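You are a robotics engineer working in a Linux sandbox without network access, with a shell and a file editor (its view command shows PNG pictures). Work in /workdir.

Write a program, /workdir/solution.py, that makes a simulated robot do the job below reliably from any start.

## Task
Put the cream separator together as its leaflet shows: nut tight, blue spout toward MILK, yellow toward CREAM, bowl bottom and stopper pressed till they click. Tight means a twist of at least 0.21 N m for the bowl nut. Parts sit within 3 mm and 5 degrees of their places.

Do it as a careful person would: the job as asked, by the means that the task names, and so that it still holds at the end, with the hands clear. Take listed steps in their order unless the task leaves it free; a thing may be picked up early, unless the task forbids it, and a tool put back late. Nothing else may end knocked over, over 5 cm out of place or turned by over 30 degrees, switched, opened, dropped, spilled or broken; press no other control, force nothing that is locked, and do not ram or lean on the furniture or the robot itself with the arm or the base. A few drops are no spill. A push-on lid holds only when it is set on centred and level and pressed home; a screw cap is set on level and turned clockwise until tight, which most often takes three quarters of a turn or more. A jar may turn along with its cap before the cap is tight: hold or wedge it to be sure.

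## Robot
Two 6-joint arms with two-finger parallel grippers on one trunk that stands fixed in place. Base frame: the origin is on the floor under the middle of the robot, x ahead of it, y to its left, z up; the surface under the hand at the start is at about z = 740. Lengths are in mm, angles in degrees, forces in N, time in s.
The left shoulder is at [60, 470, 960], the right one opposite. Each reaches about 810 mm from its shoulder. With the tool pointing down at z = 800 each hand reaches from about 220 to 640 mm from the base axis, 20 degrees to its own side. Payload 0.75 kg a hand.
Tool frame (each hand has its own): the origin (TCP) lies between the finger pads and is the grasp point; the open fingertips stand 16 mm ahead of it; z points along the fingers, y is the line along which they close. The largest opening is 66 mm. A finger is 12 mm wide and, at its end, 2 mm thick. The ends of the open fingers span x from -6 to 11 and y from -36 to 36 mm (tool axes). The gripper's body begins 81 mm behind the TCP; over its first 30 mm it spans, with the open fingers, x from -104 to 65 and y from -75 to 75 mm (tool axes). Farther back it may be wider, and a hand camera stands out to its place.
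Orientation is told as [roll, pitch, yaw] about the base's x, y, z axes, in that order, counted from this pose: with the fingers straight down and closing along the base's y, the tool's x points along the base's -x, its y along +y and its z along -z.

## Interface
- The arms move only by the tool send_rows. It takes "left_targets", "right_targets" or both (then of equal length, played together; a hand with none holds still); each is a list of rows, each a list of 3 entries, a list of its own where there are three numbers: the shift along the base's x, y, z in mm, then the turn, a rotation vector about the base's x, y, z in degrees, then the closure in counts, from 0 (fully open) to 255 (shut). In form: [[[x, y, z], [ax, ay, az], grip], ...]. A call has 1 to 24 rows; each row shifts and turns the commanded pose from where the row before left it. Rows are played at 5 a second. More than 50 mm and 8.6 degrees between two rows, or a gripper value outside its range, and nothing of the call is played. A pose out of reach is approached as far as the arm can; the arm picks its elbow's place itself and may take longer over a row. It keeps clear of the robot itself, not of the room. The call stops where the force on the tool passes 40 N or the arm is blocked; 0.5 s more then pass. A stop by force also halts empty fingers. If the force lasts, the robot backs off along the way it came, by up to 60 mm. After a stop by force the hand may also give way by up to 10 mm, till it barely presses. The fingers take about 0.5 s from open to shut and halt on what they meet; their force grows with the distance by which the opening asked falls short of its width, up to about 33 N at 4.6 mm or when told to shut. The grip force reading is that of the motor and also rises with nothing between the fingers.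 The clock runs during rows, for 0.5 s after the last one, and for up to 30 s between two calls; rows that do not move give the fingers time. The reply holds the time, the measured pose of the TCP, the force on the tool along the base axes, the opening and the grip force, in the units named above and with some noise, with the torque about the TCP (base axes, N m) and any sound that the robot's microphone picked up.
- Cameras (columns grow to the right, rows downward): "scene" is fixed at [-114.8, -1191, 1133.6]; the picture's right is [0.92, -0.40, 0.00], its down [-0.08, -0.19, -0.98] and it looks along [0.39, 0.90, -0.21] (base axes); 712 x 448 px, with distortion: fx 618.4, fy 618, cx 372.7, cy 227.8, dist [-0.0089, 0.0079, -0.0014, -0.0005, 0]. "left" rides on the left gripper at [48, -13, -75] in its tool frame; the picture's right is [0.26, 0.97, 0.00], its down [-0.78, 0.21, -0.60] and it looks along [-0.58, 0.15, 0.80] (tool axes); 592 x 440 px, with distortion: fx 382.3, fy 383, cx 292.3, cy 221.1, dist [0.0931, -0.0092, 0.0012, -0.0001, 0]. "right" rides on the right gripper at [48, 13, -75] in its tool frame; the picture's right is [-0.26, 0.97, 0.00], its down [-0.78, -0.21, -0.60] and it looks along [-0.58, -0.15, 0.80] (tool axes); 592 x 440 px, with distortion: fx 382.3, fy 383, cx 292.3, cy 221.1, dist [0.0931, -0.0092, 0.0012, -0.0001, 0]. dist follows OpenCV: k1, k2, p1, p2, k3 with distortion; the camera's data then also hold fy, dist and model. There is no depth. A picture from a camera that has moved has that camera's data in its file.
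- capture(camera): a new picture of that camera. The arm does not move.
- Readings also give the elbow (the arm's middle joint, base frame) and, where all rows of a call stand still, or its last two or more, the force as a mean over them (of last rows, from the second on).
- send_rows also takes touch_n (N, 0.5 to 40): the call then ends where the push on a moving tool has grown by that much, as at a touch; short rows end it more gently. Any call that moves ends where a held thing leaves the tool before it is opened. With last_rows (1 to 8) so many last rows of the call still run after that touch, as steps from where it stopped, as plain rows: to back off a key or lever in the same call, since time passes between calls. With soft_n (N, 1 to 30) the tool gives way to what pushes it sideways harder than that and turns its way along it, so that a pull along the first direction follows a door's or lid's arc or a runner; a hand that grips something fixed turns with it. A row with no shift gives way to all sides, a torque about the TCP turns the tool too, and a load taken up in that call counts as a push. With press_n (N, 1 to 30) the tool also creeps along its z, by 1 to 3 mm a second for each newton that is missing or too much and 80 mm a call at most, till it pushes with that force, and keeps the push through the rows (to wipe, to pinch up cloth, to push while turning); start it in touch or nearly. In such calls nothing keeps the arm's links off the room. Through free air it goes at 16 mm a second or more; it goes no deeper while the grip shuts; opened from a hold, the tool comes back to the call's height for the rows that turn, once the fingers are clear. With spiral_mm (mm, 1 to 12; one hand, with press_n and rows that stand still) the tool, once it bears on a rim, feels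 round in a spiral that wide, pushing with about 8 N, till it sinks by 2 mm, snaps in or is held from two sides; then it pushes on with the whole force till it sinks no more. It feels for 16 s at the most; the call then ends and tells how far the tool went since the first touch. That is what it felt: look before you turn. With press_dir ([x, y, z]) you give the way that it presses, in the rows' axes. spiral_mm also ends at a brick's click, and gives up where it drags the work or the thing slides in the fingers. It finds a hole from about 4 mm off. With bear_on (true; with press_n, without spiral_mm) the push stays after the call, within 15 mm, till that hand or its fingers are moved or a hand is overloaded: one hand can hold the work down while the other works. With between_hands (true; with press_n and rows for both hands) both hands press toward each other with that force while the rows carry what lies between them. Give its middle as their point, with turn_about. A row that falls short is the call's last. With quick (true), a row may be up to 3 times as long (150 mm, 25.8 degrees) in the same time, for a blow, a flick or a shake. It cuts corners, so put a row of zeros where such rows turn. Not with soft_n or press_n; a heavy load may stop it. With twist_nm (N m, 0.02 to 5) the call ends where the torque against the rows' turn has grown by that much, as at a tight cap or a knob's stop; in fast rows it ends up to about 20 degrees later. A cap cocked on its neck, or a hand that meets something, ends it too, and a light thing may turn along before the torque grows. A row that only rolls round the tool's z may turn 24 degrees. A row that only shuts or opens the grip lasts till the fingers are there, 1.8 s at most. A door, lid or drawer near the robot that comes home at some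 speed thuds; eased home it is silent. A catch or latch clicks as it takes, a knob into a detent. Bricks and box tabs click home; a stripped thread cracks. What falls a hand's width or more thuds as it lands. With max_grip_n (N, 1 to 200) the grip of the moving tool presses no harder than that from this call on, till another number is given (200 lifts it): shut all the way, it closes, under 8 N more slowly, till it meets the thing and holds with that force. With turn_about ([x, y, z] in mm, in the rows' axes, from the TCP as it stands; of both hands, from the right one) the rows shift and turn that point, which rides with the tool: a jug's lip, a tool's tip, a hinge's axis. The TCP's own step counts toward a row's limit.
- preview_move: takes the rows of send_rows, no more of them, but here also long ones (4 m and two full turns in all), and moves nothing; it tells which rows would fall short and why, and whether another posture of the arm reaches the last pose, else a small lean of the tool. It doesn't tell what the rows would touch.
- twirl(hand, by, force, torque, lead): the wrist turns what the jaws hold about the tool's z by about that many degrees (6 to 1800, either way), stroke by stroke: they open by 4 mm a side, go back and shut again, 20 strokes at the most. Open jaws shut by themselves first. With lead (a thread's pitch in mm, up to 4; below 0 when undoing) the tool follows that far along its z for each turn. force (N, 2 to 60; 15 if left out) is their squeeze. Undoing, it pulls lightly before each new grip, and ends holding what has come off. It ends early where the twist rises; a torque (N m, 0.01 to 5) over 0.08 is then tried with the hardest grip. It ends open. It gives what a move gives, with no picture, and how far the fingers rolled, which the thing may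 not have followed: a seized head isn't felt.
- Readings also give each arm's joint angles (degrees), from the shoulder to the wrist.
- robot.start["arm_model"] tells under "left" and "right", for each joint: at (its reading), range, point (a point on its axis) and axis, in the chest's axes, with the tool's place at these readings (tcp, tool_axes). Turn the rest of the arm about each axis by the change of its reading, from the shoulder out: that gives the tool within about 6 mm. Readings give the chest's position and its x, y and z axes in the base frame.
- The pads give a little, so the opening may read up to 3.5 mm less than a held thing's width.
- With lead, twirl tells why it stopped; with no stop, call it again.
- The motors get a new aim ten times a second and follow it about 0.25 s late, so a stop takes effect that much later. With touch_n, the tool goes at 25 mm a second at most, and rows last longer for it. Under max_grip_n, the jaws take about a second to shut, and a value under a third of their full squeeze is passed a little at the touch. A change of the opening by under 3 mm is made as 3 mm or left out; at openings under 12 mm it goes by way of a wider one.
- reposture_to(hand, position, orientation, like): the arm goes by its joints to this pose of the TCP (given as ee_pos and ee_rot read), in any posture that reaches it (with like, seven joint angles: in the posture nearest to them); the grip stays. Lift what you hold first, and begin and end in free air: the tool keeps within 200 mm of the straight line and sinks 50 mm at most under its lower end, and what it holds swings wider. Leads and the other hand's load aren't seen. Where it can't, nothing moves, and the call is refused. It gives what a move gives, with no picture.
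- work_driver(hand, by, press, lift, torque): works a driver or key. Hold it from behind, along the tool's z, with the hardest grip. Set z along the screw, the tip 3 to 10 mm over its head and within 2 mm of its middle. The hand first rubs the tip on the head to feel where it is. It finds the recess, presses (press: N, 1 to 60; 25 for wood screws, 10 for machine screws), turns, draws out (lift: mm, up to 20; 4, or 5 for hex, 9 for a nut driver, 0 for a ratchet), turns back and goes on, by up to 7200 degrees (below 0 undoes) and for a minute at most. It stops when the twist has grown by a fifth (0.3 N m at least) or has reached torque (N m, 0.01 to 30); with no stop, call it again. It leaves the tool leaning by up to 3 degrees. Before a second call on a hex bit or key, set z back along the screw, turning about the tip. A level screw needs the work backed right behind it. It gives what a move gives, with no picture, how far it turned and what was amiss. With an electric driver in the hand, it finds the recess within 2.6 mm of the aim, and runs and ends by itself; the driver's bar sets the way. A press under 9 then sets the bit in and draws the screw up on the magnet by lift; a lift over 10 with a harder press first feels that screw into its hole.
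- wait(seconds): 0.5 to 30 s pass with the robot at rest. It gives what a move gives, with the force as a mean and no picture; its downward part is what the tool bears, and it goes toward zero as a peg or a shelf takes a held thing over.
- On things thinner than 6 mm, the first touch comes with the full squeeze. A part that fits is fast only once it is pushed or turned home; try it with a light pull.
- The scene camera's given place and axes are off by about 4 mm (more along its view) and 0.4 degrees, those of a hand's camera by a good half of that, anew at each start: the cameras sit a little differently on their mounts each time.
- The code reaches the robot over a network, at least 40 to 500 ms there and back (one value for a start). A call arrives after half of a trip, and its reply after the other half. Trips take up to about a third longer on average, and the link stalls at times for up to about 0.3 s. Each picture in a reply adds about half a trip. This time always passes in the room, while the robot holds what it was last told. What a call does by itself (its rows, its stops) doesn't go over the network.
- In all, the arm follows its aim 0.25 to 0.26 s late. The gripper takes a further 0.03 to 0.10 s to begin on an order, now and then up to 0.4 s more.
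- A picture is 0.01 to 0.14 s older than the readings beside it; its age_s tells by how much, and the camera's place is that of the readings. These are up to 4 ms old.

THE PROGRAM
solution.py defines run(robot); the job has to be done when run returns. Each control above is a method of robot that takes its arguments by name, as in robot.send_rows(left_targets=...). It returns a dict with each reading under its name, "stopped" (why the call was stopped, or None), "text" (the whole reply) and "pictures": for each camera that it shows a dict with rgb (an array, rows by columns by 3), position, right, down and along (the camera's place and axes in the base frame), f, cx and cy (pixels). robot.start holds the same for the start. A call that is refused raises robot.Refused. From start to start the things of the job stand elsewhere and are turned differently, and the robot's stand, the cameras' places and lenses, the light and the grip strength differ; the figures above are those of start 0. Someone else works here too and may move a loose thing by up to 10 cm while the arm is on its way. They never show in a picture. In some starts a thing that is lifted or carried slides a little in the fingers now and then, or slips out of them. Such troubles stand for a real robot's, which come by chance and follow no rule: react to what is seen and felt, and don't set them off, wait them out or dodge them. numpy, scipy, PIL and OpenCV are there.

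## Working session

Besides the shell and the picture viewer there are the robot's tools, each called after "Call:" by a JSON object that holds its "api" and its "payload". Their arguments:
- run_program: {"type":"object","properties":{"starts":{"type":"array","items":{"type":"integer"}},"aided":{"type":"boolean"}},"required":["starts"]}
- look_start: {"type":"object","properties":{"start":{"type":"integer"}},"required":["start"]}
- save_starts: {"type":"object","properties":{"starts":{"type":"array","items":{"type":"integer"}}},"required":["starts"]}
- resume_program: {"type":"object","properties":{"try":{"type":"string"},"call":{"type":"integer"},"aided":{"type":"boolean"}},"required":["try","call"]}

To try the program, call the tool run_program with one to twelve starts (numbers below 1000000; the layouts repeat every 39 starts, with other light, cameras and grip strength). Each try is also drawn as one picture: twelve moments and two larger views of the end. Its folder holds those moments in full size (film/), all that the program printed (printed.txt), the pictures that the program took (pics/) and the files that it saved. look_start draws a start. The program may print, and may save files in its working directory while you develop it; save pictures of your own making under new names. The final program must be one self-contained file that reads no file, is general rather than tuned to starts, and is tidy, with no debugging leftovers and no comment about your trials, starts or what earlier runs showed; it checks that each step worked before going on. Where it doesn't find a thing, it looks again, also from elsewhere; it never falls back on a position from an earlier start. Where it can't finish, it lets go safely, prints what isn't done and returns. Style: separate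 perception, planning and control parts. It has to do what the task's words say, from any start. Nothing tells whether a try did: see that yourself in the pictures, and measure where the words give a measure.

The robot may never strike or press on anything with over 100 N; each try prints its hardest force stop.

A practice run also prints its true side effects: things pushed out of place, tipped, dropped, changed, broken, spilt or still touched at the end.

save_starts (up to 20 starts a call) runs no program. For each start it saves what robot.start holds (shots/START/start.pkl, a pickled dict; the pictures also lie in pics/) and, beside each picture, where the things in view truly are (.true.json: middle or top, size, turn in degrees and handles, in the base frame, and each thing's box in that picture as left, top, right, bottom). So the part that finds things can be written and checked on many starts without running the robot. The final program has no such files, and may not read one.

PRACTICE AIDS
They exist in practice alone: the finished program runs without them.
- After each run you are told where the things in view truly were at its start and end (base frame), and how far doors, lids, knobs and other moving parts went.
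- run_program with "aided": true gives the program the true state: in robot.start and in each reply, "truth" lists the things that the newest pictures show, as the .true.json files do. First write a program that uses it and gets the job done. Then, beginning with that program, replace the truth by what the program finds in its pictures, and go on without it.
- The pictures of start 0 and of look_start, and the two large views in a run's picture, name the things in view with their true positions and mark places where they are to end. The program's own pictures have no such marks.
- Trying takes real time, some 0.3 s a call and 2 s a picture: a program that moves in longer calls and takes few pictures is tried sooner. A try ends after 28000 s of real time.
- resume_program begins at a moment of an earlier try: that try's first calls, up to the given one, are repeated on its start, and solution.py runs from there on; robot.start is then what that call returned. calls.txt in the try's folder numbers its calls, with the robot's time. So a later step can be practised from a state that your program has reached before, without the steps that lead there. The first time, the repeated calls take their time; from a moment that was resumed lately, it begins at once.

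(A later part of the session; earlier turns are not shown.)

```bash
cd /workdir; cat src/50_control* src/15_shapes*
```

```text
# ======================================================================================
# Control: one arm
# ======================================================================================

class Stopped(Trouble):
    """The robot ended a move early."""


class Link:
    """The line to the robot; keeps the newest readings."""

    def __init__(self, robot):
        self.robot = robot
        self.readings = robot.start
        self.heard = []

    @property
    def clicked(self):
        return any("click" in sound or "snap" in sound for sound in self.heard)

    def call(self, control, **arguments):
        try:
            reply = getattr(self.robot, control)(**arguments)
        except self.robot.Refused as refusal:
            raise Trouble(f"the robot refused {control}: {refusal}") from refusal
        if "time_s" in reply:
            self.readings = reply
        if reply.get("heard"):
            self.heard.append(str(reply["heard"]))
        return reply


class Arm:
    """Moves one hand to true poses.

    A joint sags under the arm's weight, and it only starts once its command leads it by its friction band. The
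    arm keeps count of each joint's command, adds sag and band to it, and learns from where the joints come to rest.
    """

    SAG = np.array([0.73, 0.4, 0.2]) * DEG
    BAND = np.array([0.11, 0.2, 0.45, 0.18, 0.24, 0.12]) * DEG
    STICKING = np.array([0.1, 0.15, 0.13, 0.15, 0.15, 0.15]) * DEG
    STILL = np.array([0.025, 0.03, 0.04, 0.07, 0.06, 0.15]) * DEG
    STIFFNESS = np.array([60.0, 350, 260, 80, 75, 20])
    FULL_OPENING = 66.0

    def __init__(self, link, side):
        start = link.robot.start
        self.link, self.side = link, side
        self.model = ArmModel(start["arm_model"][side], np.array(start["chest position"]))
        self.grip = 0
        self.q = self._read_joints()
        self.bias = np.zeros(6)
        self.trust = np.zeros(6)
        self.sent = self.q + self._rest(self.q)

    def reading(self, name):
        return self.link.readings[f"{self.side}_{name}"]

    def read_pose(self):
        rotation = Rotation.from_euler("xyz", self.reading("ee_rot"), degrees=True).as_matrix()
        return pose(self.reading("ee_pos"), rotation) @ pointing_down()

    def _read_joints(self):
        return self.model.read_joints(self.read_pose())

    @property
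    def pose(self):
        return self.model.hand_pose(self.q)

    @property
    def opening(self):
        return self.reading("opening")

    @property
    def force(self):
        return np.array(self.reading("ft_force"))

    @property
    def twist(self):
        """The torque against turning clockwise about the fingers' direction."""
        return -np.array(self.reading("wrist_torque")) @ self.read_pose()[:3, 2]

    def refresh(self):
        self.q = self._read_joints()

    def _rest(self, q):
        """The command's lead that just holds the joints where they are."""
        lead = self.bias.copy()
        lead[self.model.SAGGING] -= self.SAG * self.model.loads(q)
        return lead

    def _band(self, q):
        return self.BAND + np.eye(6)[1] * 0.5 * DEG * abs(self.model.loads(q)[0])

    @property
    def slack(self):
        """The part of the command's lead that friction and contacts take up."""
        return wrap(self.sent - self.q - self._rest(self.q))

    def _rows(self, commands):
        """Rows that take the command from where it stands through these joint angles."""
        tools = self.model.read_pose(np.vstack([self.sent, commands]))
        rows = []
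        for before, after in zip(tools, tools[1:]):
            step = difference(after, before) / [1, 1, 1, DEG, DEG, DEG]
            count = int(max(np.linalg.norm(step[:3]) / 48, np.linalg.norm(step[3:]) / 8.3)) + 1
            rows += [[(step[:3] / count).tolist(), (step[3:] / count).tolist(), self.grip]] * count
        return rows

    def command(self, commands, **options):
        """Plays joint commands as they are."""
        rows = self._rows(commands)
        for first in range(0, len(rows), 24):
            reply = self.link.call("send_rows", **{self.side + "_targets": rows[first:first + 24]}, **options)
            stop = reply["stopped"] or next((str(reply[key]) for key in reply if "out of reach" in key), None)
            if stop:
                self.lose_count()
                raise Stopped(f"the {self.side} arm: {stop}")
        self.refresh()
        self.sent = commands[-1]

    def lose_count(self):
        """After a stop, or a move that the robot made by itself, the command's place is not known."""
        self.refresh()
        self.bias, self.trust = np.zeros(6), np.zeros(6)
        self.sent = self.q + self._rest(self.q)

    def follow(self, path, free=True, **options):
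        """Runs through joint angles. With free, nothing but friction is taken to hold the joints back."""
        if np.isnan(path).any():
            raise Trouble(f"the {self.side} arm can't reach there")
        self.refresh()
        slack, mark = self.slack, self.q.copy()
        way, since, commands = np.zeros(6), self.q.copy(), []
        for q in path:
            moves = np.abs(q - mark) > self.STILL
            new_way = np.where(moves, np.sign(q - mark), way)
            since = np.where(new_way != way, mark, since)
            way, mark = new_way, np.where(moves, q, mark)
            band, long = self._band(mark), np.clip(np.abs(mark - since) / (3 * DEG), 0, 1)
            pushing = way * np.clip(way * slack, band * (0.8 + 0.2 * long), band + self.STICKING * (1 - long))
            slack = np.where(moves, pushing, slack)
            commands.append(mark + self._rest(mark) + slack)
        self.command(np.array(commands), **options)
        if free:
            sliding = way * (self.q - since) > 0.25 * DEG
            self.trust = np.where(sliding, np.minimum(self.trust + 1, 3), self.trust)
            band = self._band(self.q)
            beyond = self.slack - np.clip(self.slack, -band - self.STICKING, band + self.STICKING)
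            self.bias += np.where(sliding, (self.slack - way * band) / np.maximum(self.trust, 1), beyond / 2)

    @staticmethod
    def _shares(count):
        """Shares of a way in even steps that shorten at the end."""
        steps = np.r_[np.ones(count - 1), 0.65, 0.35] if count > 1 else np.ones(1)
        return np.cumsum(steps) / steps.sum()

    def line(self, goal, step=25.0, free=True):
        """A straight move of the hand."""
        self.refresh()
        start = self.pose
        way = difference(goal, start)
        count = int(max(np.linalg.norm(way[:3]) / step, np.linalg.norm(way[3:]) / (5 * DEG))) + 1
        path = self.model.joints(np.array([nudged(start, way * s) for s in self._shares(count)]))
        self.follow(path, free)

    def settle(self, goal, point=(0, 0, 0), across=0.8, up=1.0):
        """A straight move, repeated until a point of the hand frame is within the tolerances of its goal."""
        point = np.asarray(point, float)
        for done in range(7):
            self.line(goal)
            miss = (apply(self.pose, point) - apply(goal, point)) / (1 + 0.15 * done)
            askew = np.linalg.norm(difference(self.pose, goal)[3:])
            if np.hypot(*miss[:2]) < across and abs(miss[2]) < up and askew < 0.8 * DEG:
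                break

    def push(self, force, point):
        """Leans with this force on a point of the hand frame: each joint's command leads by what that takes."""
        self.refresh()
        torques = self.model.jacobian(self.q, apply(self.pose, point))[:3].T @ force / 1000
        lead = torques / self.STIFFNESS
        self.command([self.q + self._rest(self.q) + lead + np.clip(lead, -self._band(self.q), self._band(self.q))])

    def relax(self):
        self.push(np.zeros(3), np.zeros(3))

    def swing(self, postures):
        """A move through postures, straight in joint space from each to the next."""
        self.refresh()
        path, last = [], self.q
        for q in postures:
            way = difference(self.model.read_pose(q), self.model.read_pose(last))
            count = int(max(np.linalg.norm(way[:3]) / 32, np.linalg.norm(way[3:]) / (6.5 * DEG),
                            np.abs(q - last).max() / (7 * DEG))) + 1
            path += [last + (q - last) * s for s in self._shares(count)]
            last = q
        self.follow(path)

    def set_opening(self, opening):
        self.refresh()
        self.grip = int(np.clip(round(255 * (1 - opening / self.FULL_OPENING)), 0, 255))
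        self.command(np.array([self.sent]))


# ======================================================================================
# The parts' shapes
# ======================================================================================

class Box:
    """A box with rounded edges, between two corners in a frame. It stands out from something along its x."""

    def __init__(self, frame, low, high, rounding=0.0):
        self.pose = frame @ pose(np.add(low, high) / 2)
        self.core, self.rounding = np.subtract(high, low) / 2 - rounding, rounding
        self.points = apply(self.pose, twist_grid(steps(1, 0.5), (-1, 1), (-1, 1))[:, :3] * (self.core + rounding))

    def distance(self, points):
        beyond = np.abs(apply(inverse(self.pose), points)) - self.core
        return np.linalg.norm(np.maximum(beyond, 0), axis=-1) + np.minimum(beyond.max(axis=-1), 0) - self.rounding

    def silhouette(self, eye):
        """The lines that bound the box as the eye sees it, without those at its root."""
        eye = apply(inverse(self.pose), eye)
        for axis, side in itertools.product(np.eye(3), (1, -1)):
            normal = side * np.cross(axis, eye)
            normal = side * unit(np.cross(axis, eye - np.sign(normal) * self.core))
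            middle = np.sign(normal) * self.core + self.rounding * normal
            if normal[0] >= 0:
                yield apply(self.pose, np.array([middle - axis * self.core, middle + axis * self.core]))


class Shape:
    """A body of revolution about z, with boxes that stand out from it, or just a set of straight edges.

    The outline runs (radius, height) up the inside and down the outside. Soft corners show no edge in a picture.
    """

    CELL, MARGIN = 0.25, 40.0

    def __init__(self, outline=(), soft=(), boxes=(), edges=()):
        self.outline = np.array(list(outline) + list(outline[:1]), float).reshape(-1, 2)
        self.rims = [corner for corner in outline if corner[0] > 0 and corner not in soft]
        self.boxes, self.edges = list(boxes), np.array(edges, float)
        corners = list(outline) + [(np.hypot(x, y), z) for box in boxes for x, y, z in box.points]
        self.radius, self.height = np.max(corners + [(0, 0)], axis=0)

    def hides(self, points, eye):
        """Whether the round body lies between each point and the eye."""
        ray = unit(eye - points)
        start, run = self.outline[:-1], np.diff(self.outline, axis=0)
        flat = run[:, 1] == 0
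        aa, ab, bb = ((u[:, :2] * v[:, :2]).sum(1, keepdims=True)
                      for u, v in ((ray, ray), (ray, points), (points, points)))
        slope = run[:, 0] / np.where(flat, 1, run[:, 1])
        radius, growth = start[:, 0] + slope * (points[:, 2:] - start[:, 1]), slope * ray[:, 2:]
        a, b, c = aa - growth ** 2, ab - radius * growth, bb - radius ** 2
        with np.errstate(all="ignore"):
            t = (start[:, 1] - points[:, 2:]) / ray[:, 2:]
            share = (np.sqrt(aa * t * t + 2 * ab * t + bb) - start[:, 0]) / run[:, 0]
            hit = flat & (t > 0.6) & (share > 0) & (share < 1)
            root = np.sqrt(b * b - a * c)
            for t in ((root - b) / a, (-root - b) / a):
                share = (points[:, 2:] + t * ray[:, 2:] - start[:, 1]) / run[:, 1]
                hit |= ~flat & (t > 0.6) & (share > 0) & (share < 1) & (root > 0.5 * np.abs(a))
        return hit.any(axis=1)

    def contour(self, eye, step, rims=True, boxes=True):
        """Points and directions, about a step apart, of the edges that show from the eye."""
        points, directions = [np.zeros((0, 3))], [np.zeros((0, 3))]
        lines = list(self.edges) + [line for box in self.boxes if boxes for line in box.silhouette(eye)]
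        if rims:
            for r, z in self.rims:
                angles = np.linspace(0, 2 * np.pi, max(12, int(2 * np.pi * r / step)), endpoint=False)
                points.append(np.c_[r * np.cos(angles), r * np.sin(angles), np.full(len(angles), z)])
                directions.append(np.c_[-np.sin(angles), np.cos(angles), 0 * angles])
            for (r0, z0), (r1, z1) in zip(self.outline, self.outline[1:]):
                if z0 - z1 > 2:
                    grazing = (r0 + (r1 - r0) * (eye[2] - z0) / (z1 - z0)) / max(np.hypot(*eye[:2]), 1e-6)
                    if abs(grazing) < 1:
                        lines += [apply(turn(2, heading(eye) + side * np.arccos(grazing)),
                                        np.array([[r0, 0, z0], [r1, 0, z1]])) for side in (-1, 1)]
        for a, b in lines:
            count = int(np.linalg.norm(b - a) / step) + 1
            points.append(a + (np.arange(count)[:, None] + 0.5) / count * (b - a))
            directions.append(np.tile(unit(b - a), (count, 1)))
        points, directions = np.vstack(points), np.vstack(directions)
        seen = ~self.hides(points, eye)
        return points[seen], directions[seen]

    def distance(self, points):
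        """How far points are from the body; below zero inside it."""
        nearest = np.full(points.shape[:-1], np.inf)
        if len(self.outline):
            place = np.stack([np.hypot(points[..., 0], points[..., 1]), points[..., 2] + self.MARGIN])
            cells = np.clip(np.rint(place / self.CELL).astype(int).T, 0, np.array(self._field.shape) - 1).T
            nearest = self._field[cells[0], cells[1]] + np.abs(place - cells * self.CELL).max(axis=0)
        return np.min([nearest] + [box.distance(points) for box in self.boxes], axis=0)

    @cached_property
    def _field(self):
        solid = np.zeros((int((self.radius + self.MARGIN) / self.CELL),
                          int((self.height + 2 * self.MARGIN) / self.CELL)), np.uint8)
        cv2.fillPoly(solid, [np.rint((self.outline[:, ::-1] + [self.MARGIN, 0]) / self.CELL).astype(np.int32)], 1)
        return self.CELL * (ndimage.distance_transform_edt(1 - solid) - ndimage.distance_transform_edt(solid))


def spout_shape(height):
    return Shape([(51.5, height - 11), (45.8, height - 11), (45.8, height), (49.1, height), (50.1, height - 7),
                  (54.9, height - 7), (54.9, 0), (51.5, 0)],
                 boxes=[Box(shift(102, 0, height - 29.8) @ turn(1, 8 * DEG), (-49, -11, -9), (0, 11, 9), 2.7)])


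SHAPES = {
    "base": Shape([(0, 83), (3, 83), (5.7, 78.8), (5.7, 68.9), (11.9, 68.9), (11.9, 66), (48, 66), (50.1, 61.7),
                   (50.1, 57.9), (55.9, 57.9), (55.9, 51.9), (49.9, 51.9), (49.9, 8), (59.9, 8), (59.9, 0), (0, 0)],
                  soft=[(50.1, 61.7)], boxes=[Box(turn(2, a), (59, -12, 0), (78, 12, 6), 0.8) for a in (0, np.pi)]),
    "bottom": Shape([(0, 92), (4.9, 92), (5.8, 89), (5.8, 76.2), (8, 76.2), (9.9, 72), (9.9, 35), (13.5, 35),
                     (13.5, 19), (35.8, 19), (37.7, 16), (37.7, 8), (43, 8), (43, 0), (0, 0)]),
    "ring": Shape([(38.3, 0), (38.3, 4.8), (43.4, 4.8), (43.4, 0)]),
    "disc": Shape([(10.4, 14), (10.4, 22), (13.5, 22), (13.5, 14), (17, 14), (32.9, 0), (30.8, 0)]),
    "hood": Shape([(10.6, 57), (10.6, 65), (18, 65), (18, 54.3), (41.9, 33.9), (41.9, 0), (38.6, 0), (38.6, 31)]),
    "nut": Shape([(6.1, 0), (6.1, 14), (15.8, 14), (15.8, 0)]),
    "blue": spout_shape(65),
    "yellow": spout_shape(53),
    "chamber": Shape([(4.7, 0), (4.7, 12.9), (25.4, 12.9), (25.4, 39), (27.1, 39), (28.5, 12.9), (55, 12.9), (55, 0)]),
    "float": Shape([(0, 24), (5.9, 24), (5.9, 9.7), (22, 9.7), (22, 0), (0, 0)]),
    "can": Shape([(6.4, 0), (6.4, 26.5), (8.9, 29.8), (11, 29.8), (11, 15.8), (39.9, 15.8), (62.4, 41), (62.4, 78),
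                  (64.9, 78), (64.9, 42.9), (42.6, 15.4), (34.1, 11), (34.1, 0)],
                 soft=[(62.4, 41), (64.9, 42.9), (42.6, 15.4)]),
    "stopper": Shape([(0, 88), (7.8, 88), (9.2, 86.5), (9.2, 68), (4, 68), (4, 19), (10.7, 19), (10.7, 15.7),
                      (6, 15.7), (6, 3), (4.5, 0), (0, 0)], soft=[(9.2, 86.5), (6, 3)]),
    "holder": Shape([(6.6, 0), (6.6, 22), (24, 22), (24, 0)]),
    "leaflet": Shape(boxes=[Box(turn(1, 26.6 * DEG), (-7, -215, 0), (150, 215, 300))]),
    "rest": Shape([(0, 8), (60, 8), (60, 0), (0, 0)]),
}


def finger_shape(opening):
    """The fingers' edges that stand out against the background, in the hand frame."""
    edges = np.array([[(5.4, 2.9, -1.5), (11.8, 15.9, -32.7)], [(2.9, 0, 0), (-4.1, -0.1, -0.3)],
                      [(-5.7, 0.2, -3), (-24.5, 5.4, -55)]]) + [0, opening / 2, 0]
    return Shape(edges=[edge * [1, side, 1] for side in (-1, 1) for edge in edges])


def finger_corners(opening):
    """For each finger, the corners of its tip and of its root, in the hand frame."""
    tip = [(-4.6, 0, 0), (4.6, 0, 0), (4.6, 2, 0), (-4.6, 2, 0)]
    root = [(-26.7, 6, -61), (18.6, 0, -66), (18.6, 29.8, -66), (-26.7, 25, -61)]
    return np.array([(np.array([tip, root]) + [0, opening / 2, 0]) * [1, side, 1] for side in (-1, 1)])
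```

```bash
cd /workdir; cat src/10_geometry* src/20_pictures*; cat dev/full.py dev/harness.py dev/e13.py dev/e14.py dev/lib.py dev/ns.py
```

```text
import itertools
from dataclasses import dataclass, field
from functools import cache, cached_property

import cv2
import numpy as np
from scipy import fft, ndimage, special
from scipy.sparse.csgraph import dijkstra
from scipy.spatial.transform import Rotation

DEG = np.pi / 180
UP = np.array([0.0, 0.0, 1.0])
TABLE = 740.0
HANDS = ("right", "left")


class Trouble(Exception):
    """A step did not work out; the text says what was seen or felt."""


# ======================================================================================
# Geometry: poses are 4 x 4 matrices in mm, angles are radians
# ======================================================================================

def unit(v):
    return v / np.maximum(np.linalg.norm(v, axis=-1, keepdims=True), 1e-12)


def turn(axis, angle):
    """Rotation about coordinate axis 0, 1 or 2; the angle may be an array."""
    angle = np.asarray(angle, float)
    i, j = (axis + 1) % 3, (axis + 2) % 3
    m = np.zeros(angle.shape + (4, 4))
    m[..., axis, axis] = m[..., 3, 3] = 1
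    m[..., i, i] = m[..., j, j] = np.cos(angle)
    m[..., j, i] = np.sin(angle)
    m[..., i, j] = -m[..., j, i]
    return m


def pose(position=(0, 0, 0), rotation=None):
    m = np.eye(4)
    m[:3, 3] = position
    if rotation is not None:
        m[:3, :3] = rotation[:3, :3]
    return m


def shift(x=0.0, y=0.0, z=0.0):
    return pose((x, y, z))


def from_rotvec(v):
    return Rotation.from_rotvec(v).as_matrix()


def to_rotvec(m):
    return Rotation.from_matrix(m[..., :3, :3]).as_rotvec()


def small_pose(twist):
    return pose(twist[:3], from_rotvec(twist[3:]))


def inverse(m):
    return np.linalg.inv(m)


def apply(m, points):
    return points @ np.swapaxes(m[..., :3, :3], -1, -2) + (m[:3, 3] if m.ndim == 2 else m[..., None, :3, 3])


def nudged(m, twist):
    """The pose shifted, and turned about its own origin, along the outer axes; the twist may be a stack."""
    twist = np.asarray(twist, float)
    moved = np.tile(m, twist.shape[:-1] + (1, 1))
    moved[..., :3, :3] = from_rotvec(twist[..., 3:]) @ m[:3, :3]
    moved[..., :3, 3] += twist[..., :3]
    return moved


def twist_grid(x=0, y=0, z=0, about_x=0, about_y=0, about_z=0):
    """All twists that combine the given values."""
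    return np.stack(np.meshgrid(x, y, z, about_x, about_y, about_z), axis=-1).reshape(-1, 6).astype(float)


def spread(across, up, tilt, spin=0.001):
    """The size of a twist's six parts, from mm and degrees."""
    return np.array([across, across, up, tilt * DEG, tilt * DEG, spin * DEG])


def steps(reach, step):
    return np.arange(-round(reach / step), round(reach / step) + 1) * step


def difference(a, b):
    """The twist that nudges b onto a."""
    return np.r_[a[:3, 3] - b[:3, 3], to_rotvec(a[:3, :3] @ b[:3, :3].T)]


def aimed(m, axis):
    """The pose turned the shortest way so that its z lies along the axis."""
    normal = np.cross(m[:3, 2], axis)
    angle = np.arctan2(np.linalg.norm(normal), m[:3, 2] @ axis)
    return nudged(m, np.r_[0, 0, 0, unit(normal) * angle])


def lean(m):
    return np.arccos(np.clip(m[2, 2], -1, 1))


def heading(v):
    return np.arctan2(v[1], v[0])


def wrap(angle):
    return (angle + np.pi) % (2 * np.pi) - np.pi


def orthonormal(m):
    u, _, v = np.linalg.svd(m)
    return u @ v


def pointing_down(yaw=0.0, tilt=0.0):
    """A hand that faces along yaw, with its fingers tilted from straight down towards that side."""
    return turn(2, yaw) @ turn(1, np.pi - tilt)


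# ======================================================================================
# Arm model
# ======================================================================================

FINGERTIPS = shift(4.0, 0.0, 16.0)


class ArmModel:
    """Kinematics of one arm: as its motors read it, and corrected by what its camera has seen.

    The hand frame has the tool's axes and its origin midway between the fingertips' ends. The errors are:
    shift (3) and tilt (2) of the arm's foot, joint zeros (6), sag of three joints, and the hand's seat (6).
    """

    SPREAD = np.r_[8, 8, 6, np.array([0.6, 0.6, 0.7, 1, 1, 2.5, 2.5, 2.5, 0.3, 0.3, 0.3]) * DEG,
                   0.7, 0.7, 0.7, np.full(3, 0.3 * DEG)]
    SAGGING = [1, 2, 4]

    def __init__(self, description, chest):
        points = np.array(description["point"]) + chest
        upper = points[3] - points[1]
        self.shoulder = points[1]
        self.upper = np.linalg.norm(upper)
        self.fore = np.linalg.norm(points[5] - points[3])
        self.tool = np.linalg.norm(description["tcp"] + chest - points[5])
        ahead = unit((points[5] - points[1]) * [1, 1, 0])
        self.crank = np.arctan2(upper @ ahead, upper[2]) - description["at"][1] * DEG
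        self.limits = np.delete(np.array(description["range"]), 2, axis=0) * DEG
        self.errors = np.zeros(len(self.SPREAD))

    def frames(self, q):
        """The frames of the six joints and of the tool, as read."""
        waist = pose(self.shoulder) @ turn(2, q[..., 0])
        shoulder = waist @ turn(1, q[..., 1])
        upper = shift(self.upper * np.sin(self.crank), 0, self.upper * np.cos(self.crank))
        elbow = shoulder @ upper @ turn(1, q[..., 2])
        forearm = elbow @ shift(z=self.fore) @ turn(2, q[..., 3])
        wrist = forearm @ turn(1, q[..., 4])
        flange = wrist @ turn(2, q[..., 5])
        return waist, shoulder, elbow, forearm, wrist, flange, flange @ shift(z=self.tool)

    def read_pose(self, q):
        return self.frames(q)[-1]

    def read_joints(self, tool):
        """Joint angles for tool poses, with the elbow up and the wrist bent down; NaN out of reach."""
        wrist = tool[..., :3, 3] - self.tool * tool[..., :3, 2] - self.shoulder
        out, span = np.hypot(wrist[..., 0], wrist[..., 1]), np.linalg.norm(wrist, axis=-1)
        slope = np.arctan2(out, wrist[..., 2])
        with np.errstate(invalid="ignore"):
            upper = slope - np.arccos((span ** 2 + self.upper ** 2 - self.fore ** 2) / (2 * span * self.upper))
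            fore = slope + np.arccos((span ** 2 + self.fore ** 2 - self.upper ** 2) / (2 * span * self.fore))
        waist = np.arctan2(wrist[..., 1], wrist[..., 0])
        m = turn(1, -fore) @ turn(2, -waist) @ tool
        return np.stack([waist, upper - self.crank, fore - upper + self.crank,
                         np.arctan2(m[..., 1, 2], m[..., 0, 2]), np.arccos(np.clip(m[..., 2, 2], -1, 1)),
                         np.arctan2(m[..., 2, 1], -m[..., 2, 0])], axis=-1)

    def loads(self, q):
        """Gravity's torque on shoulder, elbow and wrist, each as a share of about its largest."""
        upper, fore = np.sin(q[..., 1] + self.crank), q[..., 1] + q[..., 2]
        hand = np.sin(fore) * np.cos(q[..., 4]) + np.cos(fore) * np.sin(q[..., 4]) * np.cos(q[..., 3])
        return np.stack([upper + 0.65 * np.sin(fore) + 0.15 * hand, np.sin(fore) + 0.25 * hand, hand], axis=-1)

    def _slack(self, q):
        slack = np.zeros(q.shape) + self.errors[5:11]
        slack[..., self.SAGGING] += self.errors[11:14] * self.loads(q)
        return slack

    def _ends(self):
        foot = pose(self.shoulder) @ small_pose(np.r_[self.errors[:5], 0]) @ pose(-self.shoulder)
        return foot, FINGERTIPS @ small_pose(self.errors[14:])

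    def hand_pose(self, q):
        """Where the hand truly is at these readings."""
        foot, seat = self._ends()
        return foot @ self.read_pose(q + self._slack(q)) @ seat

    def joints(self, hand):
        """The readings at which the hand is truly at these poses."""
        foot, seat = self._ends()
        q = self.read_joints(inverse(foot) @ hand @ inverse(seat))
        return q - self._slack(q)

    def joint_twists(self, q):
        """Per joint: the motion of the point at the base frame's origin, and the turn, per radian."""
        frames = self.frames(q)
        axes = np.stack([f[..., :3, k] for f, k in zip(frames, (2, 1, 1, 2, 1, 2))], axis=-2)
        points = np.stack([f[..., :3, 3] for f in frames[:6]], axis=-2)
        return np.concatenate([np.cross(points, axes), axes], axis=-1)

    def jacobian(self, q, point):
        twists = self.joint_twists(q)
        return np.c_[twists[:, :3] + np.cross(twists[:, 3:], point), twists[:, 3:]].T

    def error_twists(self, q):
        """The same for each of the model's errors, for a stack of postures."""
        joints, hand = self.joint_twists(q + self._slack(q)), self.hand_pose(q)
        twists = np.zeros((len(q), len(self.errors), 6))
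        twists[:, :3, :3] = np.eye(3)
        twists[:, 3:5] = np.c_[np.cross(self.shoulder, np.eye(3)[:2]), np.eye(3)[:2]]
        twists[:, 5:11] = joints
        twists[:, 11:14] = joints[:, self.SAGGING] * self.loads(q)[..., None]
        axes = np.swapaxes(hand[:, :3, :3], 1, 2)
        twists[:, 14:17, :3] = axes
        twists[:, 17:] = np.concatenate([np.cross(hand[:, None, :3, 3], axes), axes], axis=-1)
        return twists

    def room(self, q):
        """The least angle left to a joint's end, to the stretched elbow or to the straight wrist."""
        low, high = self.limits.T.copy()
        low[2], low[4] = self.crank + 8 * DEG, 8 * DEG
        return np.nan_to_num(np.minimum(q - low, high - q).min(axis=-1), nan=-1.0)


# ======================================================================================
# Perception: one picture
# ======================================================================================

def camera_pose(data):
    return pose(data["position"], orthonormal(np.array([data["right"], data["down"], data["along"]]).T))


def sample(image, pixels):
    """The image's values at places between its pixels."""
    flat = np.nan_to_num(pixels.reshape(-1, 2)).astype(np.float32)
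    sheet = np.resize(flat, (len(flat) // 1024 + 1, 1024, 2))
    values = cv2.remap(image, sheet, None, cv2.INTER_LINEAR, borderMode=cv2.BORDER_CONSTANT)
    return values.reshape(-1, *image.shape[2:])[:len(flat)].reshape(*pixels.shape[:-1], *image.shape[2:])


def grain(tone, usable, blur):
    """Per pixel: how clear an edge is there, up to 1, times the cosine and sine of twice its normal's angle."""
    dx, dy = cv2.Sobel(tone, -1, 1, 0) / 8, cv2.Sobel(tone, -1, 0, 1) / 8
    tensor = np.dstack([(dx * dx - dy * dy).sum(2), 2 * (dx * dy).sum(2)])
    tensor *= (usable / (np.linalg.norm(tensor, axis=2) + 25))[..., None]
    return cv2.GaussianBlur(tensor, (0, 0), blur)


class Camera:
    """A hand camera: its lens, its place as the robot tells it, and its true place in the hand frame."""

    def __init__(self, model, data, tool):
        self.model = model
        self.focal, self.centre = np.array([data["f"], data["fy"]]), np.array([data["cx"], data["cy"]])
        self.distortion = data["dist"]
        self.told = inverse(tool) @ camera_pose(data)
        self.mount = inverse(FINGERTIPS) @ self.told

    def pixels(self, points):
        """Where points of the camera's frame show in the picture."""
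        k1, k2, p1, p2, _ = self.distortion
        depth = np.maximum(points[..., 2], 1.0)
        x, y = points[..., 0] / depth, points[..., 1] / depth
        r = np.minimum(x * x + y * y, 3)
        k = 1 + k1 * r + k2 * r * r
        return np.stack([x * k + 2 * p1 * x * y + p2 * (r + 2 * x * x),
                         y * k + 2 * p2 * x * y + p1 * (r + 2 * y * y)], axis=-1) * self.focal + self.centre

    def find_mount(self, pictures):
        """Sets the camera's place by the fingers, in the mean of pictures that were taken with one opening."""
        mean = Picture(self, np.mean([p.rgb for p in pictures], axis=0), pictures[0].q, None)
        hand, fingers = self.model.hand_pose(mean.q), finger_shape(pictures[0].opening)
        found = mean.fit(fingers, hand, spread(3, 3, 0.3, 0.3), twist_grid(*[steps(13, 1)] * 3))
        if found is None or found.support < 0.5:
            raise Trouble("a hand camera doesn't show its fingers")
        self.mount = inverse(found.relative)


@dataclass
class Sighting:
    """A shape's pose as one picture shows it, with the weight of that along the base frame's axes."""
    camera: Camera
    q: np.ndarray
    relative: np.ndarray
    weight: np.ndarray
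    support: float
    share: float
    colour: np.ndarray = None

    @property
    def in_hand(self):
        return self.camera.mount @ self.relative

    @property
    def pose(self):
        return self.camera.model.hand_pose(self.q) @ self.in_hand


class Picture:
    def __init__(self, camera, rgb, q, opening):
        self.camera, self.rgb, self.q, self.opening = camera, rgb.astype(np.float32), q, opening
        self.tone = cv2.GaussianBlur(16 * np.sqrt(self.rgb + 8), (0, 0), 0.7)

    @classmethod
    def read(cls, camera, data, opening):
        q = camera.model.read_joints(camera_pose(data) @ inverse(camera.told))
        return cls(camera, data["rgb"], q, opening)

    @property
    def eye(self):
        return self.camera.model.hand_pose(self.q) @ self.camera.mount

    @cached_property
    def usable(self):
        """1 where neither the fingers nor the picture's border are."""
        mask = np.ones(self.rgb.shape[:2], np.uint8)
        if self.opening is not None:
            for tip, root in apply(inverse(self.camera.mount), finger_corners(self.opening)):
                corners = np.concatenate([tip + (root - tip) * s for s in np.linspace(0, 1, 12)])
                pixels = self.camera.pixels(corners[corners[:, 2] > 8])
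                cv2.fillConvexPoly(mask, cv2.convexHull(np.rint(pixels).astype(np.int32)), 0)
        return cv2.erode(mask, np.ones((7, 7)), borderValue=0).astype(np.float32)

    @cached_property
    def grain(self):
        return grain(self.tone, self.usable, 1.2)

    def pixels(self, points):
        return self.camera.pixels(apply(inverse(self.eye), points))

    def shows(self, points, others=()):
        """Which points are in the picture and not behind a finger or one of the other things."""
        eye = self.eye[:3, 3]
        seen = sample(self.usable, self.pixels(points)) > 0.5
        for other in others:
            if seen.any():
                local = inverse(other.pose)
                seen[seen] = ~other.shape.hides(apply(local, points[seen]), apply(local, eye))
        return seen

    def _trace(self, points, directions, relative):
        """Pixels and edge normals of a contour, for one or many poses in the camera's frame."""
        pixels = self.camera.pixels(apply(relative, points))
        along = unit(self.camera.pixels(apply(relative, points + 0.2 * directions)) - pixels)
        return pixels, along[..., ::-1] * [1, -1]

    def agreement(self, points, directions, poses):
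        """For each pose, how well the picture's edges run along the contour."""
        if len(poses) > 500:
            return np.concatenate([self.agreement(points, directions, half) for half in np.array_split(poses, 2)])
        pixels, normals = self._trace(points, directions, inverse(self.eye) @ poses)
        field = sample(self.grain, pixels)
        x, y = normals[..., 0], normals[..., 1]
        return (field[..., 0] * (x * x - y * y) + field[..., 1] * 2 * x * y).sum(axis=-1) / max(len(points), 1)

    def _edges(self, pixels, normals, window):
        """The offset along each normal, and the clearness, of the best edge within the window."""
        offsets = np.arange(-window - 1, window + 1.01, 0.5)
        line, along = pixels[:, None] + offsets[:, None] * normals[:, None], normals[:, None, ::-1] * [1, -1]
        left, middle, right = (sample(self.tone, line + k * along) for k in (-1, 0, 1))
        profile = (left + middle + right) / 3
        slope = np.linalg.norm(profile[:, 2:] - profile[:, :-2], axis=2)
        before, here, after = slope[:, :-2], slope[:, 1:-1], slope[:, 2:]
        sideways = np.linalg.norm(right - left, axis=2)[:, 2:-2] / 2
        clear = ((here >= after) & (here > before)) * here ** 2 / (here ** 2 + 4 * sideways ** 2 + 36)
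        best = np.arange(len(pixels)), (clear * np.exp(-2 * (offsets[2:-2] / window) ** 2)).argmax(axis=1)
        peak = 0.25 * (before - after)[best] / np.minimum((before - 2 * here + after)[best], -1e-6)
        return offsets[2:-2][best[1]] + np.clip(peak, -0.5, 0.5), clear[best]

    def contour(self, shape, at, spacing, others=None, **which):
        """The shape's contour with points some pixels apart, and the share of it that the picture shows."""
        eye = apply(inverse(at), self.eye[:3, 3])
        step = spacing * np.linalg.norm(eye - [0, 0, shape.height / 2]) / self.camera.focal[0]
        points, directions = shape.contour(eye, step, **which)
        seen = self.shows(apply(at, points), others or ())
        share = seen.sum() / max(len(seen), 1)
        return (points, directions, share) if others is None else (points[seen], directions[seen], share)

    def fit(self, shape, guess, spread, tries=None, others=(), **which):
        """Lays a shape's contour on the picture's edges, from the best of the tried twists of the guess.

        The spread says how far the truth may be from that. Returns None where too little is in view.
        """
        if tries is not None:
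            points, directions, _ = self.contour(shape, guess, 9, **which)
            poses = nudged(guess, tries)
            guess = poses[self.agreement(points, directions, poses).argmax()]
        at, eye = guess, self.eye
        prior = np.diag(1 / np.square(spread))
        for windows in ((4, 4, 3), (3, 2.5, 2.5)):
            points, directions, share = self.contour(shape, at, 3, others, **which)
            if len(points) < 12:
                return None
            for window in windows:
                relative = inverse(eye) @ at
                pixels, normals = self._trace(points, directions, relative)
                offsets, clear = self._edges(pixels, normals, window)
                seen = apply(relative, points)
                scaled = normals * self.camera.focal / seen[:, 2:]
                push = np.c_[scaled, -(scaled * seen[:, :2]).sum(1) / seen[:, 2]] @ eye[:3, :3].T
                rows = np.c_[push, np.cross(points @ at[:3, :3].T, push)]
                trust = clear / (1 + (offsets / (0.22 * window)) ** 2)
                weight = rows.T @ (trust[:, None] * rows)
                pull = rows.T @ (trust * offsets) - prior @ difference(at, guess)
                at = nudged(at, np.linalg.solve(weight + prior, pull))
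        support = float(np.mean(clear / (1 + (offsets / 0.9) ** 4)))
        return Sighting(self.camera, self.q, inverse(eye) @ at, weight, support, share)

    def turn_scores(self, shape, at, angles, others=()):
        """For each turn of the pose about its axis, how clearly the picture shows the shape's boxes there."""
        scores = []
        for sector in np.array_split(angles, int(np.ptp(angles) / (15 * DEG)) + 1):
            points, directions, _ = self.contour(shape, at @ turn(2, sector.mean()), 3, others, rims=False)
            scores.append(self.agreement(points, directions, at @ turn(2, sector)) * min(len(points) / 30, 1))
        return np.concatenate(scores)

    def turned_to_fit(self, shape, at):
        """The pose, turned a little about its axis to where the shape's boxes show; None if they don't."""
        angles = steps(20, 0.25) * DEG
        scores = self.turn_scores(shape, at, angles)
        return at @ turn(2, angles[scores.argmax()]) if scores.max() > np.median(scores) + 0.22 else None

    def colour(self, points, others=()):
        """The median colour at those of the points that the picture shows, or None."""
        points = points[self.shows(points, others)]
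        return np.median(sample(self.rgb, self.pixels(points)), axis=0) if len(points) > 2 else None


class Plan:
    """A picture redrawn as its camera would see it if it looked straight down: level circles are round in it."""

    SIZE = 448

    def __init__(self, picture):
        eye = picture.eye
        self.eye, self.height = eye[:3, 3], eye[2, 3] - TABLE
        self.cell = self.height / 260
        middle = self.eye[:2] + eye[:2, 2] * self.height / max(-eye[2, 2], 0.5)
        self.corner = middle - self.cell * self.SIZE / 2
        self.cells = np.dstack(np.meshgrid(*[np.arange(self.SIZE)] * 2)).astype(np.float32)
        self.pixels = picture.pixels(np.dstack([self.corner + self.cell * self.cells, np.full([self.SIZE] * 2, TABLE)]))
        field = grain(sample(picture.tone, self.pixels), sample(picture.usable, self.pixels), 0.8)
        across, down = np.meshgrid(*[2 * np.pi * fft.fftfreq(self.SIZE)] * 2)
        self.wave = np.hypot(across, down).astype(np.float32)
        self.spectrum = (fft.fft2(field[..., 0] + 1j * field[..., 1])
                         * np.exp(-2j * np.arctan2(down, across))).astype(np.complex64)

    def at_height(self, image, z):
        """An image of the plan, sampled where the points at height z above the table's cells show."""
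        eye, scale = (self.eye[:2] - self.corner) / self.cell, self.height / (self.height - z)
        return sample(image, eye + (self.cells - eye) * scale)

    def circle(self, radius, z):
        """For each cell: how well the edges run along a circle at that height above it."""
        phase = np.arange(0, 4.5, 0.002) * radius * self.height / (self.height - z) / self.cell
        kernel = special.jv(2, phase).astype(np.float32)[np.rint(self.wave / 0.002).astype(int)]
        return self.at_height(np.ascontiguousarray(-fft.ifft2(self.spectrum * kernel).real), z)

    def peaks(self, score, least, count):
        """The places of a score's highest peaks."""
        rows, columns = np.nonzero((score == cv2.dilate(score, np.ones((15, 15)))) & (score > least))
        best = np.argsort(-score[rows, columns])[:count]
        return self.corner + self.cell * np.c_[columns, rows][best]



import pickle, time, os, traceback
np.set_printoptions(precision=2,suppress=True,linewidth=220)
class DEV: n=0; calls=0; link=None; log=[]; t0=time.time(); quiet=False
def dev_draw(p,items,s=1):
    im=cv2.resize(p.rgb.astype(np.uint8),None,fx=s,fy=s,interpolation=cv2.INTER_CUBIC)
    for shape,at in items:
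        X,_,_=p.contour(shape,at,4,())
        for u,v in (p.pixels(apply(at,X))+.5)*s-.5: cv2.circle(im,(int(round(u)),int(round(v))),0,(0,255,255),-1)
    return im[::-1,::-1]
def note(what,draw=None,**k):
    out=[]
    for a,v in k.items():
        if isinstance(v,np.ndarray) and v.shape==(6,) and not a.startswith('q'): v=v/[1,1,1,DEG,DEG,DEG]
        if isinstance(v,np.ndarray) and a.startswith('q'): v=v/DEG
        out.append(f'{a}={v:.2f}' if isinstance(v,(float,np.floating)) else f'{a}={v}')
    if draw:
        cv2.imwrite(f'n{DEV.calls:04d}_{what.replace(" ","_")}.jpg',dev_draw(*draw)[:,:,::-1])
    line=f'[{DEV.calls}] {what} '+' '.join(out)
    open('notes.txt','a').write(line+'\n')
_call=Link.call
def _logged(self,control,**a):
    r=_call(self,control,**a); DEV.calls+=1
    keep={k:v for k,v in r.items() if k not in('pictures','truth')}
    if control=='capture': keep['pic']=r['pictures'][a['camera']]; keep['state']={k:v for k,v in self.readings.items() if k not in('pictures','truth')}
    pickle.dump((DEV.calls,control,a,keep),open('calls.pkl','ab'))
    odd={k:v for k,v in r.items() if not k.startswith(('left_','right_','chest','right joints','left joints','stops so far','stopped in')) and k not in('text','time_s','pictures','truth') and v}
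    if odd: note('reply',**{k.replace(' ','_'):v for k,v in odd.items()})
    return r
Link.call=_logged
class _P(pickle.Pickler):
    def persistent_id(s,o):
        if isinstance(o,type) and globals().get(o.__name__) is o: return ('g',o.__name__)
        if isinstance(o,Shape):
            for k,v in SHAPES.items():
                if v is o: return ('s',k)
        if isinstance(o,Link): return ('l',)
        if isinstance(o,Picture): return ('p',o.camera.model.shoulder[1]>0,o.rgb.astype(np.uint8),o.q,o.opening)
class _U(pickle.Unpickler):
    def persistent_load(s,i):
        if i[0]=='p':
            p=Picture(None,*i[2:]); s.pics.append((p,'left' if i[1] else 'right')); return p
        return globals()[i[1]] if i[0]=='g' else SHAPES[i[1]] if i[0]=='s' else s.link
def save(w,name):
    _P(open(f'ck_{name}.pkl','wb')).dump((w,DEV.calls)); note('checkpoint '+name,call=DEV.calls,t=time.time()-DEV.t0)
def restore(path,robot=None):
    u=_U(open(path,'rb')); u.link=robot and Link(robot); u.pics=[]
    w,DEV.calls=u.load()
    for p,h in u.pics: p.camera=w.cameras[h]
    return w

_do=Assembler.do
def _do2(self,step):
    save(self,f'step{STEPS.index(step)}'); note('==== '+step.name); _do(self,step)
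Assembler.do=_do2
def go_on(robot,run,k):
    import glob
    w=restore(sorted(glob.glob(f'/workdir/runs/{run}*'))[0]+f'/ck_step{k}.pkl',robot)
    try:
        for step in STEPS[k:]: w.do(step)
    except Trouble as t: print(t)
    w.stand_back()


def run(robot): go_on(robot,'019',8)


def run(robot):
    import glob
    key=tuple(np.round(robot.start['time_s'],1) for _ in (0,))
    run=open('/workdir/dev/which.txt').read().split()[0]
    w=restore(f'/workdir/runs/{run}/ck_step1.pkl',robot)
    for a in w.arms.values():
        a.lose_count(); a.grip=int(round(255*(1-a.opening/66)))
    w.side=open('/workdir/dev/which.txt').read().split()[1]
    w.scene.remove(w.scene.all_of('ring')[0])
    step=STEPS[1]
    for t in w.scene.things: t.votes=np.zeros(len(ALL_ROUND))
    w.stack(step)
    try: w.finish(step)
    except Trouble as t: print(t)
    w.stand_back()
    print(''.join(l for l in open('notes.txt') if 'near' not in l))
import sys,glob,pickle,json,time
sys.path.insert(0,'/workdir/dev')
from sheet import sheet
from prof import NAMES, objects
for f in sorted(glob.glob('/workdir/src/*.py')):
    exec(compile(open(f).read(),f,'exec'))
np.set_printoptions(precision=2,suppress=True,linewidth=220)
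def truth(s):
    T={}
    for f in glob.glob(f'/workdir/shots/{s%39}/pics/*.true.json'):
        for t in json.load(open(f))['things']: T[(t['name'],tuple(t['centre']))]=t
    return list(T.values())
def read_pose(st,h):
    return pose(st[h+'_ee_pos'],Rotation.from_euler('xyz',st[h+'_ee_rot'],degrees=True).as_matrix())@pointing_down()
def load(path):
    L=pickle.load(open(path,'rb')); st=L['start']; cams={}
    for h in HANDS:
        cams[h]=Camera(ArmModel(st['arm_model'][h],np.array(st['chest position'])),st['pictures'][h],read_pose(st,h))
    P=[Picture.read(cams[e['cam']],e['pic'],e['state'][e['cam']+'_opening']) for e in L['log'] if 'pic' in e]
    return L,cams,P
def draw(p,items,s=1,mask=False):
    im=p.rgb.astype(np.uint8)
    if mask: im=im.copy(); im[p.usable==0,2]=120
    im=cv2.resize(im,None,fx=s,fy=s,interpolation=cv2.INTER_CUBIC)
    for it in items:
        shape,at=it[:2]; col=it[2] if len(it)>2 else (0,255,255)
        X,_,_=p.contour(shape,at,4,())
        for u,v in (p.pixels(apply(at,X))+.5)*s-.5: cv2.circle(im,(int(round(u)),int(round(v))),1 if s>2 else 0,col,-1)
    return im[::-1,::-1]
exec(compile(open('/workdir/dev/harness.py').read(),'harness','exec'))
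def note(what,draw=None,**k): os.environ.get("NOTE") and print(what,k)
def calls(run):
    f=open(sorted(glob.glob(f'/workdir/runs/{run}*'))[0]+'/calls.pkl','rb'); out=[]
    while True:
        try: out.append(pickle.load(f))
        except EOFError: return out
def pics(run,w,a=0,b=10**9):
    return {n:Picture.read(w.cameras[x['camera']],k['pic'],k['state'][x['camera']+'_opening']) for n,c,x,k in calls(run) if c=='capture' and a<=n<=b}
def ck(run,name): return restore(sorted(glob.glob(f'/workdir/runs/{run}*'))[0]+f'/ck_{name}.pkl')
import sys,glob,cv2,os
from sheet import sheet
d=sorted(glob.glob(f'/workdir/runs/{sys.argv[1]}*'))[0]; fs=[]
for a in sys.argv[2:]: fs+=sorted(glob.glob(f'{d}/n{int(a):04d}*.jpg')) if a.isdigit() else sorted(glob.glob(f'{d}/n*{a}*.jpg'))
n=len(fs); sheet([cv2.imread(f)[:,:,::-1] for f in fs],min(n,3 if n<10 else 4),'/workdir/pics/ns.png',[os.path.basename(f)[1:-4] for f in fs],1 if n<7 else .8 if n<10 else .65)
```

```bash
cd /workdir; ls runs/033_start117; grep -n "TROUBLE\|checkpoint\|misfit" runs/033_start117/notes.txt | cut -c1-220
```

```text
calls.pkl
calls.txt
ck_step0.pkl
ck_step1.pkl
ck_step10.pkl
ck_step11.pkl
ck_step12.pkl
ck_step13.pkl
ck_step2.pkl
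ck_step3.pkl
ck_step4.pkl
ck_step5.pkl
ck_step6.pkl
ck_step7.pkl
ck_step8.pkl
ck_step9.pkl
film
film.png
n0026_before_grip.jpg
n0029_before_grip.jpg
n0036_held.jpg
n0038_held.jpg
n0040_held.jpg
n0058_seated.jpg
n0060_before_grip.jpg
n0063_before_grip.jpg
n0069_held.jpg
n0071_held.jpg
n0076_held.jpg
n0091_seated.jpg
n0094_seated.jpg
n0097_seated.jpg
n0112_seated.jpg
n0115_seated.jpg
n0117_before_grip.jpg
n0120_before_grip.jpg
n0126_held.jpg
n0128_held.jpg
n0131_held.jpg
n0149_seated.jpg
n0151_before_grip.jpg
n0154_before_grip.jpg
n0160_held.jpg
n0168_seated.jpg
n0170_seated.jpg
n0172_seated.jpg
n0174_searched.jpg
n0176_before_grip.jpg
n0179_before_grip.jpg
n0185_held.jpg
n0187_held.jpg
n0190_held.jpg
n0205_seated.jpg
n0207_before_grip.jpg
n0210_before_grip.jpg
n0216_held.jpg
n0218_held.jpg
n0221_held.jpg
n0236_seated.jpg
n0238_before_grip.jpg
n0241_before_grip.jpg
n0247_held.jpg
n0255_seated.jpg
n0257_seated.jpg
n0262_seated.jpg
n0264_searched.jpg
n0268_searched.jpg
n0270_before_grip.jpg
n0273_before_grip.jpg
n0279_held.jpg
n0281_held.jpg
n0284_held.jpg
n0292_held.jpg
n0304_seated.jpg
n0306_before_grip.jpg
n0309_before_grip.jpg
n0318_held.jpg
n0320_held.jpg
n0325_held.jpg
n0335_seated.jpg
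n0337_before_grip.jpg
n0340_before_grip.jpg
n0350_held.jpg
n0352_held.jpg
n0354_held.jpg
n0368_seated.jpg
n0374_seated.jpg
n0381_seated.jpg
n0388_seated.jpg
n0395_seated.jpg
n0402_seated.jpg
n0412_seated.jpg
n0422_seated.jpg
n0433_seated.jpg
n0441_seated.jpg
n0448_seated.jpg
n0456_seated.jpg
n0464_seated.jpg
n0471_seated.jpg
n0479_seated.jpg
n0486_seated.jpg
n0496_seated.jpg
n0506_seated.jpg
n0513_seated.jpg
n0521_seated.jpg
n0528_seated.jpg
n0536_seated.jpg
n0543_seated.jpg
n0564_seated.jpg
n0566_seated.jpg
n0569_before_grip.jpg
n0572_before_grip.jpg
n0578_held.jpg
n0581_held.jpg
n0587_held.jpg
n0601_seated.jpg
n0604_seated.jpg
n0608_before_grip.jpg
n0611_before_grip.jpg
n0618_held.jpg
n0620_held.jpg
n0624_gone.jpg
n0624_held.jpg
n0638_seated.jpg
n0640_before_grip.jpg
n0643_before_grip.jpg
n0649_held.jpg
n0652_held.jpg
n0654_held.jpg
n0666_seated.jpg
n0668_seated.jpg
n0672_before_grip.jpg
n0675_before_grip.jpg
n0684_held.jpg
n0686_held.jpg
n0688_held.jpg
n0700_seated.jpg
n0703_before_grip.jpg
n0706_before_grip.jpg
n0713_held.jpg
n0715_held.jpg
n0717_held.jpg
n0729_seated.jpg
n0731_before_grip.jpg
n0734_before_grip.jpg
n0740_held.jpg
n0742_held.jpg
n0744_held.jpg
n0758_seated.jpg
n0760_searched.jpg
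n0762_before_grip.jpg
n0765_before_grip.jpg
n0777_seated.jpg
n0779_seated.jpg
n0782_seated.jpg
n0785_searched.jpg
n0787_before_grip.jpg
n0790_before_grip.jpg
n0803_seated.jpg
n0805_seated.jpg
n0808_seated.jpg
n0811_searched.jpg
n0814_searched.jpg
n0817_searched.jpg
n0819_searched.jpg
n0822_searched.jpg
n0825_before_grip.jpg
n0825_gone.jpg
n0828_before_grip.jpg
n0831_before_grip.jpg
n0843_held.jpg
n0846_held.jpg
n0861_before_grip.jpg
n0864_before_grip.jpg
n0871_held.jpg
n0874_held.jpg
n0878_held.jpg
n0888_held.jpg
n0906_seated.jpg
n0920_seated.jpg
notes.txt
pics
printed.txt
solution.py
3:[24] checkpoint step0 call=24 t=151.85
28:[58] checkpoint step1 call=58 t=219.38
67:[115] checkpoint step2 call=115 t=326.68
91:[149] checkpoint step3 call=149 t=401.10
101:[161] TROUBLE why=the left arm: stopped in row 5 (left hand): the held thing left the tool; the commanded pose is now the measured one
133:[205] checkpoint step4 call=205 t=540.82
154:[236] checkpoint step5 call=236 t=628.22
164:[248] TROUBLE why=the left arm: stopped in row 7 (left hand): the held thing left the tool; the commanded pose is now the measured one
201:[304] checkpoint step6 call=304 t=777.62
222:[335] checkpoint step7 call=335 t=846.63
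336:[566] checkpoint step8 call=566 t=1425.95
362:[604] misfit share=0.70 off=[ 0.01  0.39 -0.17  0.08  0.04 -3.5 ]
363:[604] checkpoint step9 call=604 t=1501.75
386:[638] misfit share=0.39 off=[ 1.12  0.33 -0.11 -0.13 -0.04  0.  ]
387:[638] checkpoint step10 call=638 t=1564.52
405:[666] misfit share=1.07 off=[-1.54  2.8  -0.02  0.26 -0.01  0.  ]
406:[666] TROUBLE why=the part stands askew in its seat
428:[700] misfit share=0.39 off=[-0.57 -1.03 -0.13 -0.    0.   -0.  ]
429:[700] checkpoint step11 call=700 t=1661.79
447:[729] misfit share=0.49 off=[ 1.35 -0.55  0.35  0.03  0.03  0.  ]
448:[729] checkpoint step12 call=729 t=1695.52
466:[758] misfit share=0.11 off=[ 0.31  0.09 -0.44  0.16 -0.1  -0.  ]
467:[758] checkpoint step13 call=758 t=1747.02
477:[770] TROUBLE why=the fingers closed to 16.4 mm
492:[796] TROUBLE why=the fingers closed to 16.8 mm
513:[825] TROUBLE why=the part isn't where it was
```

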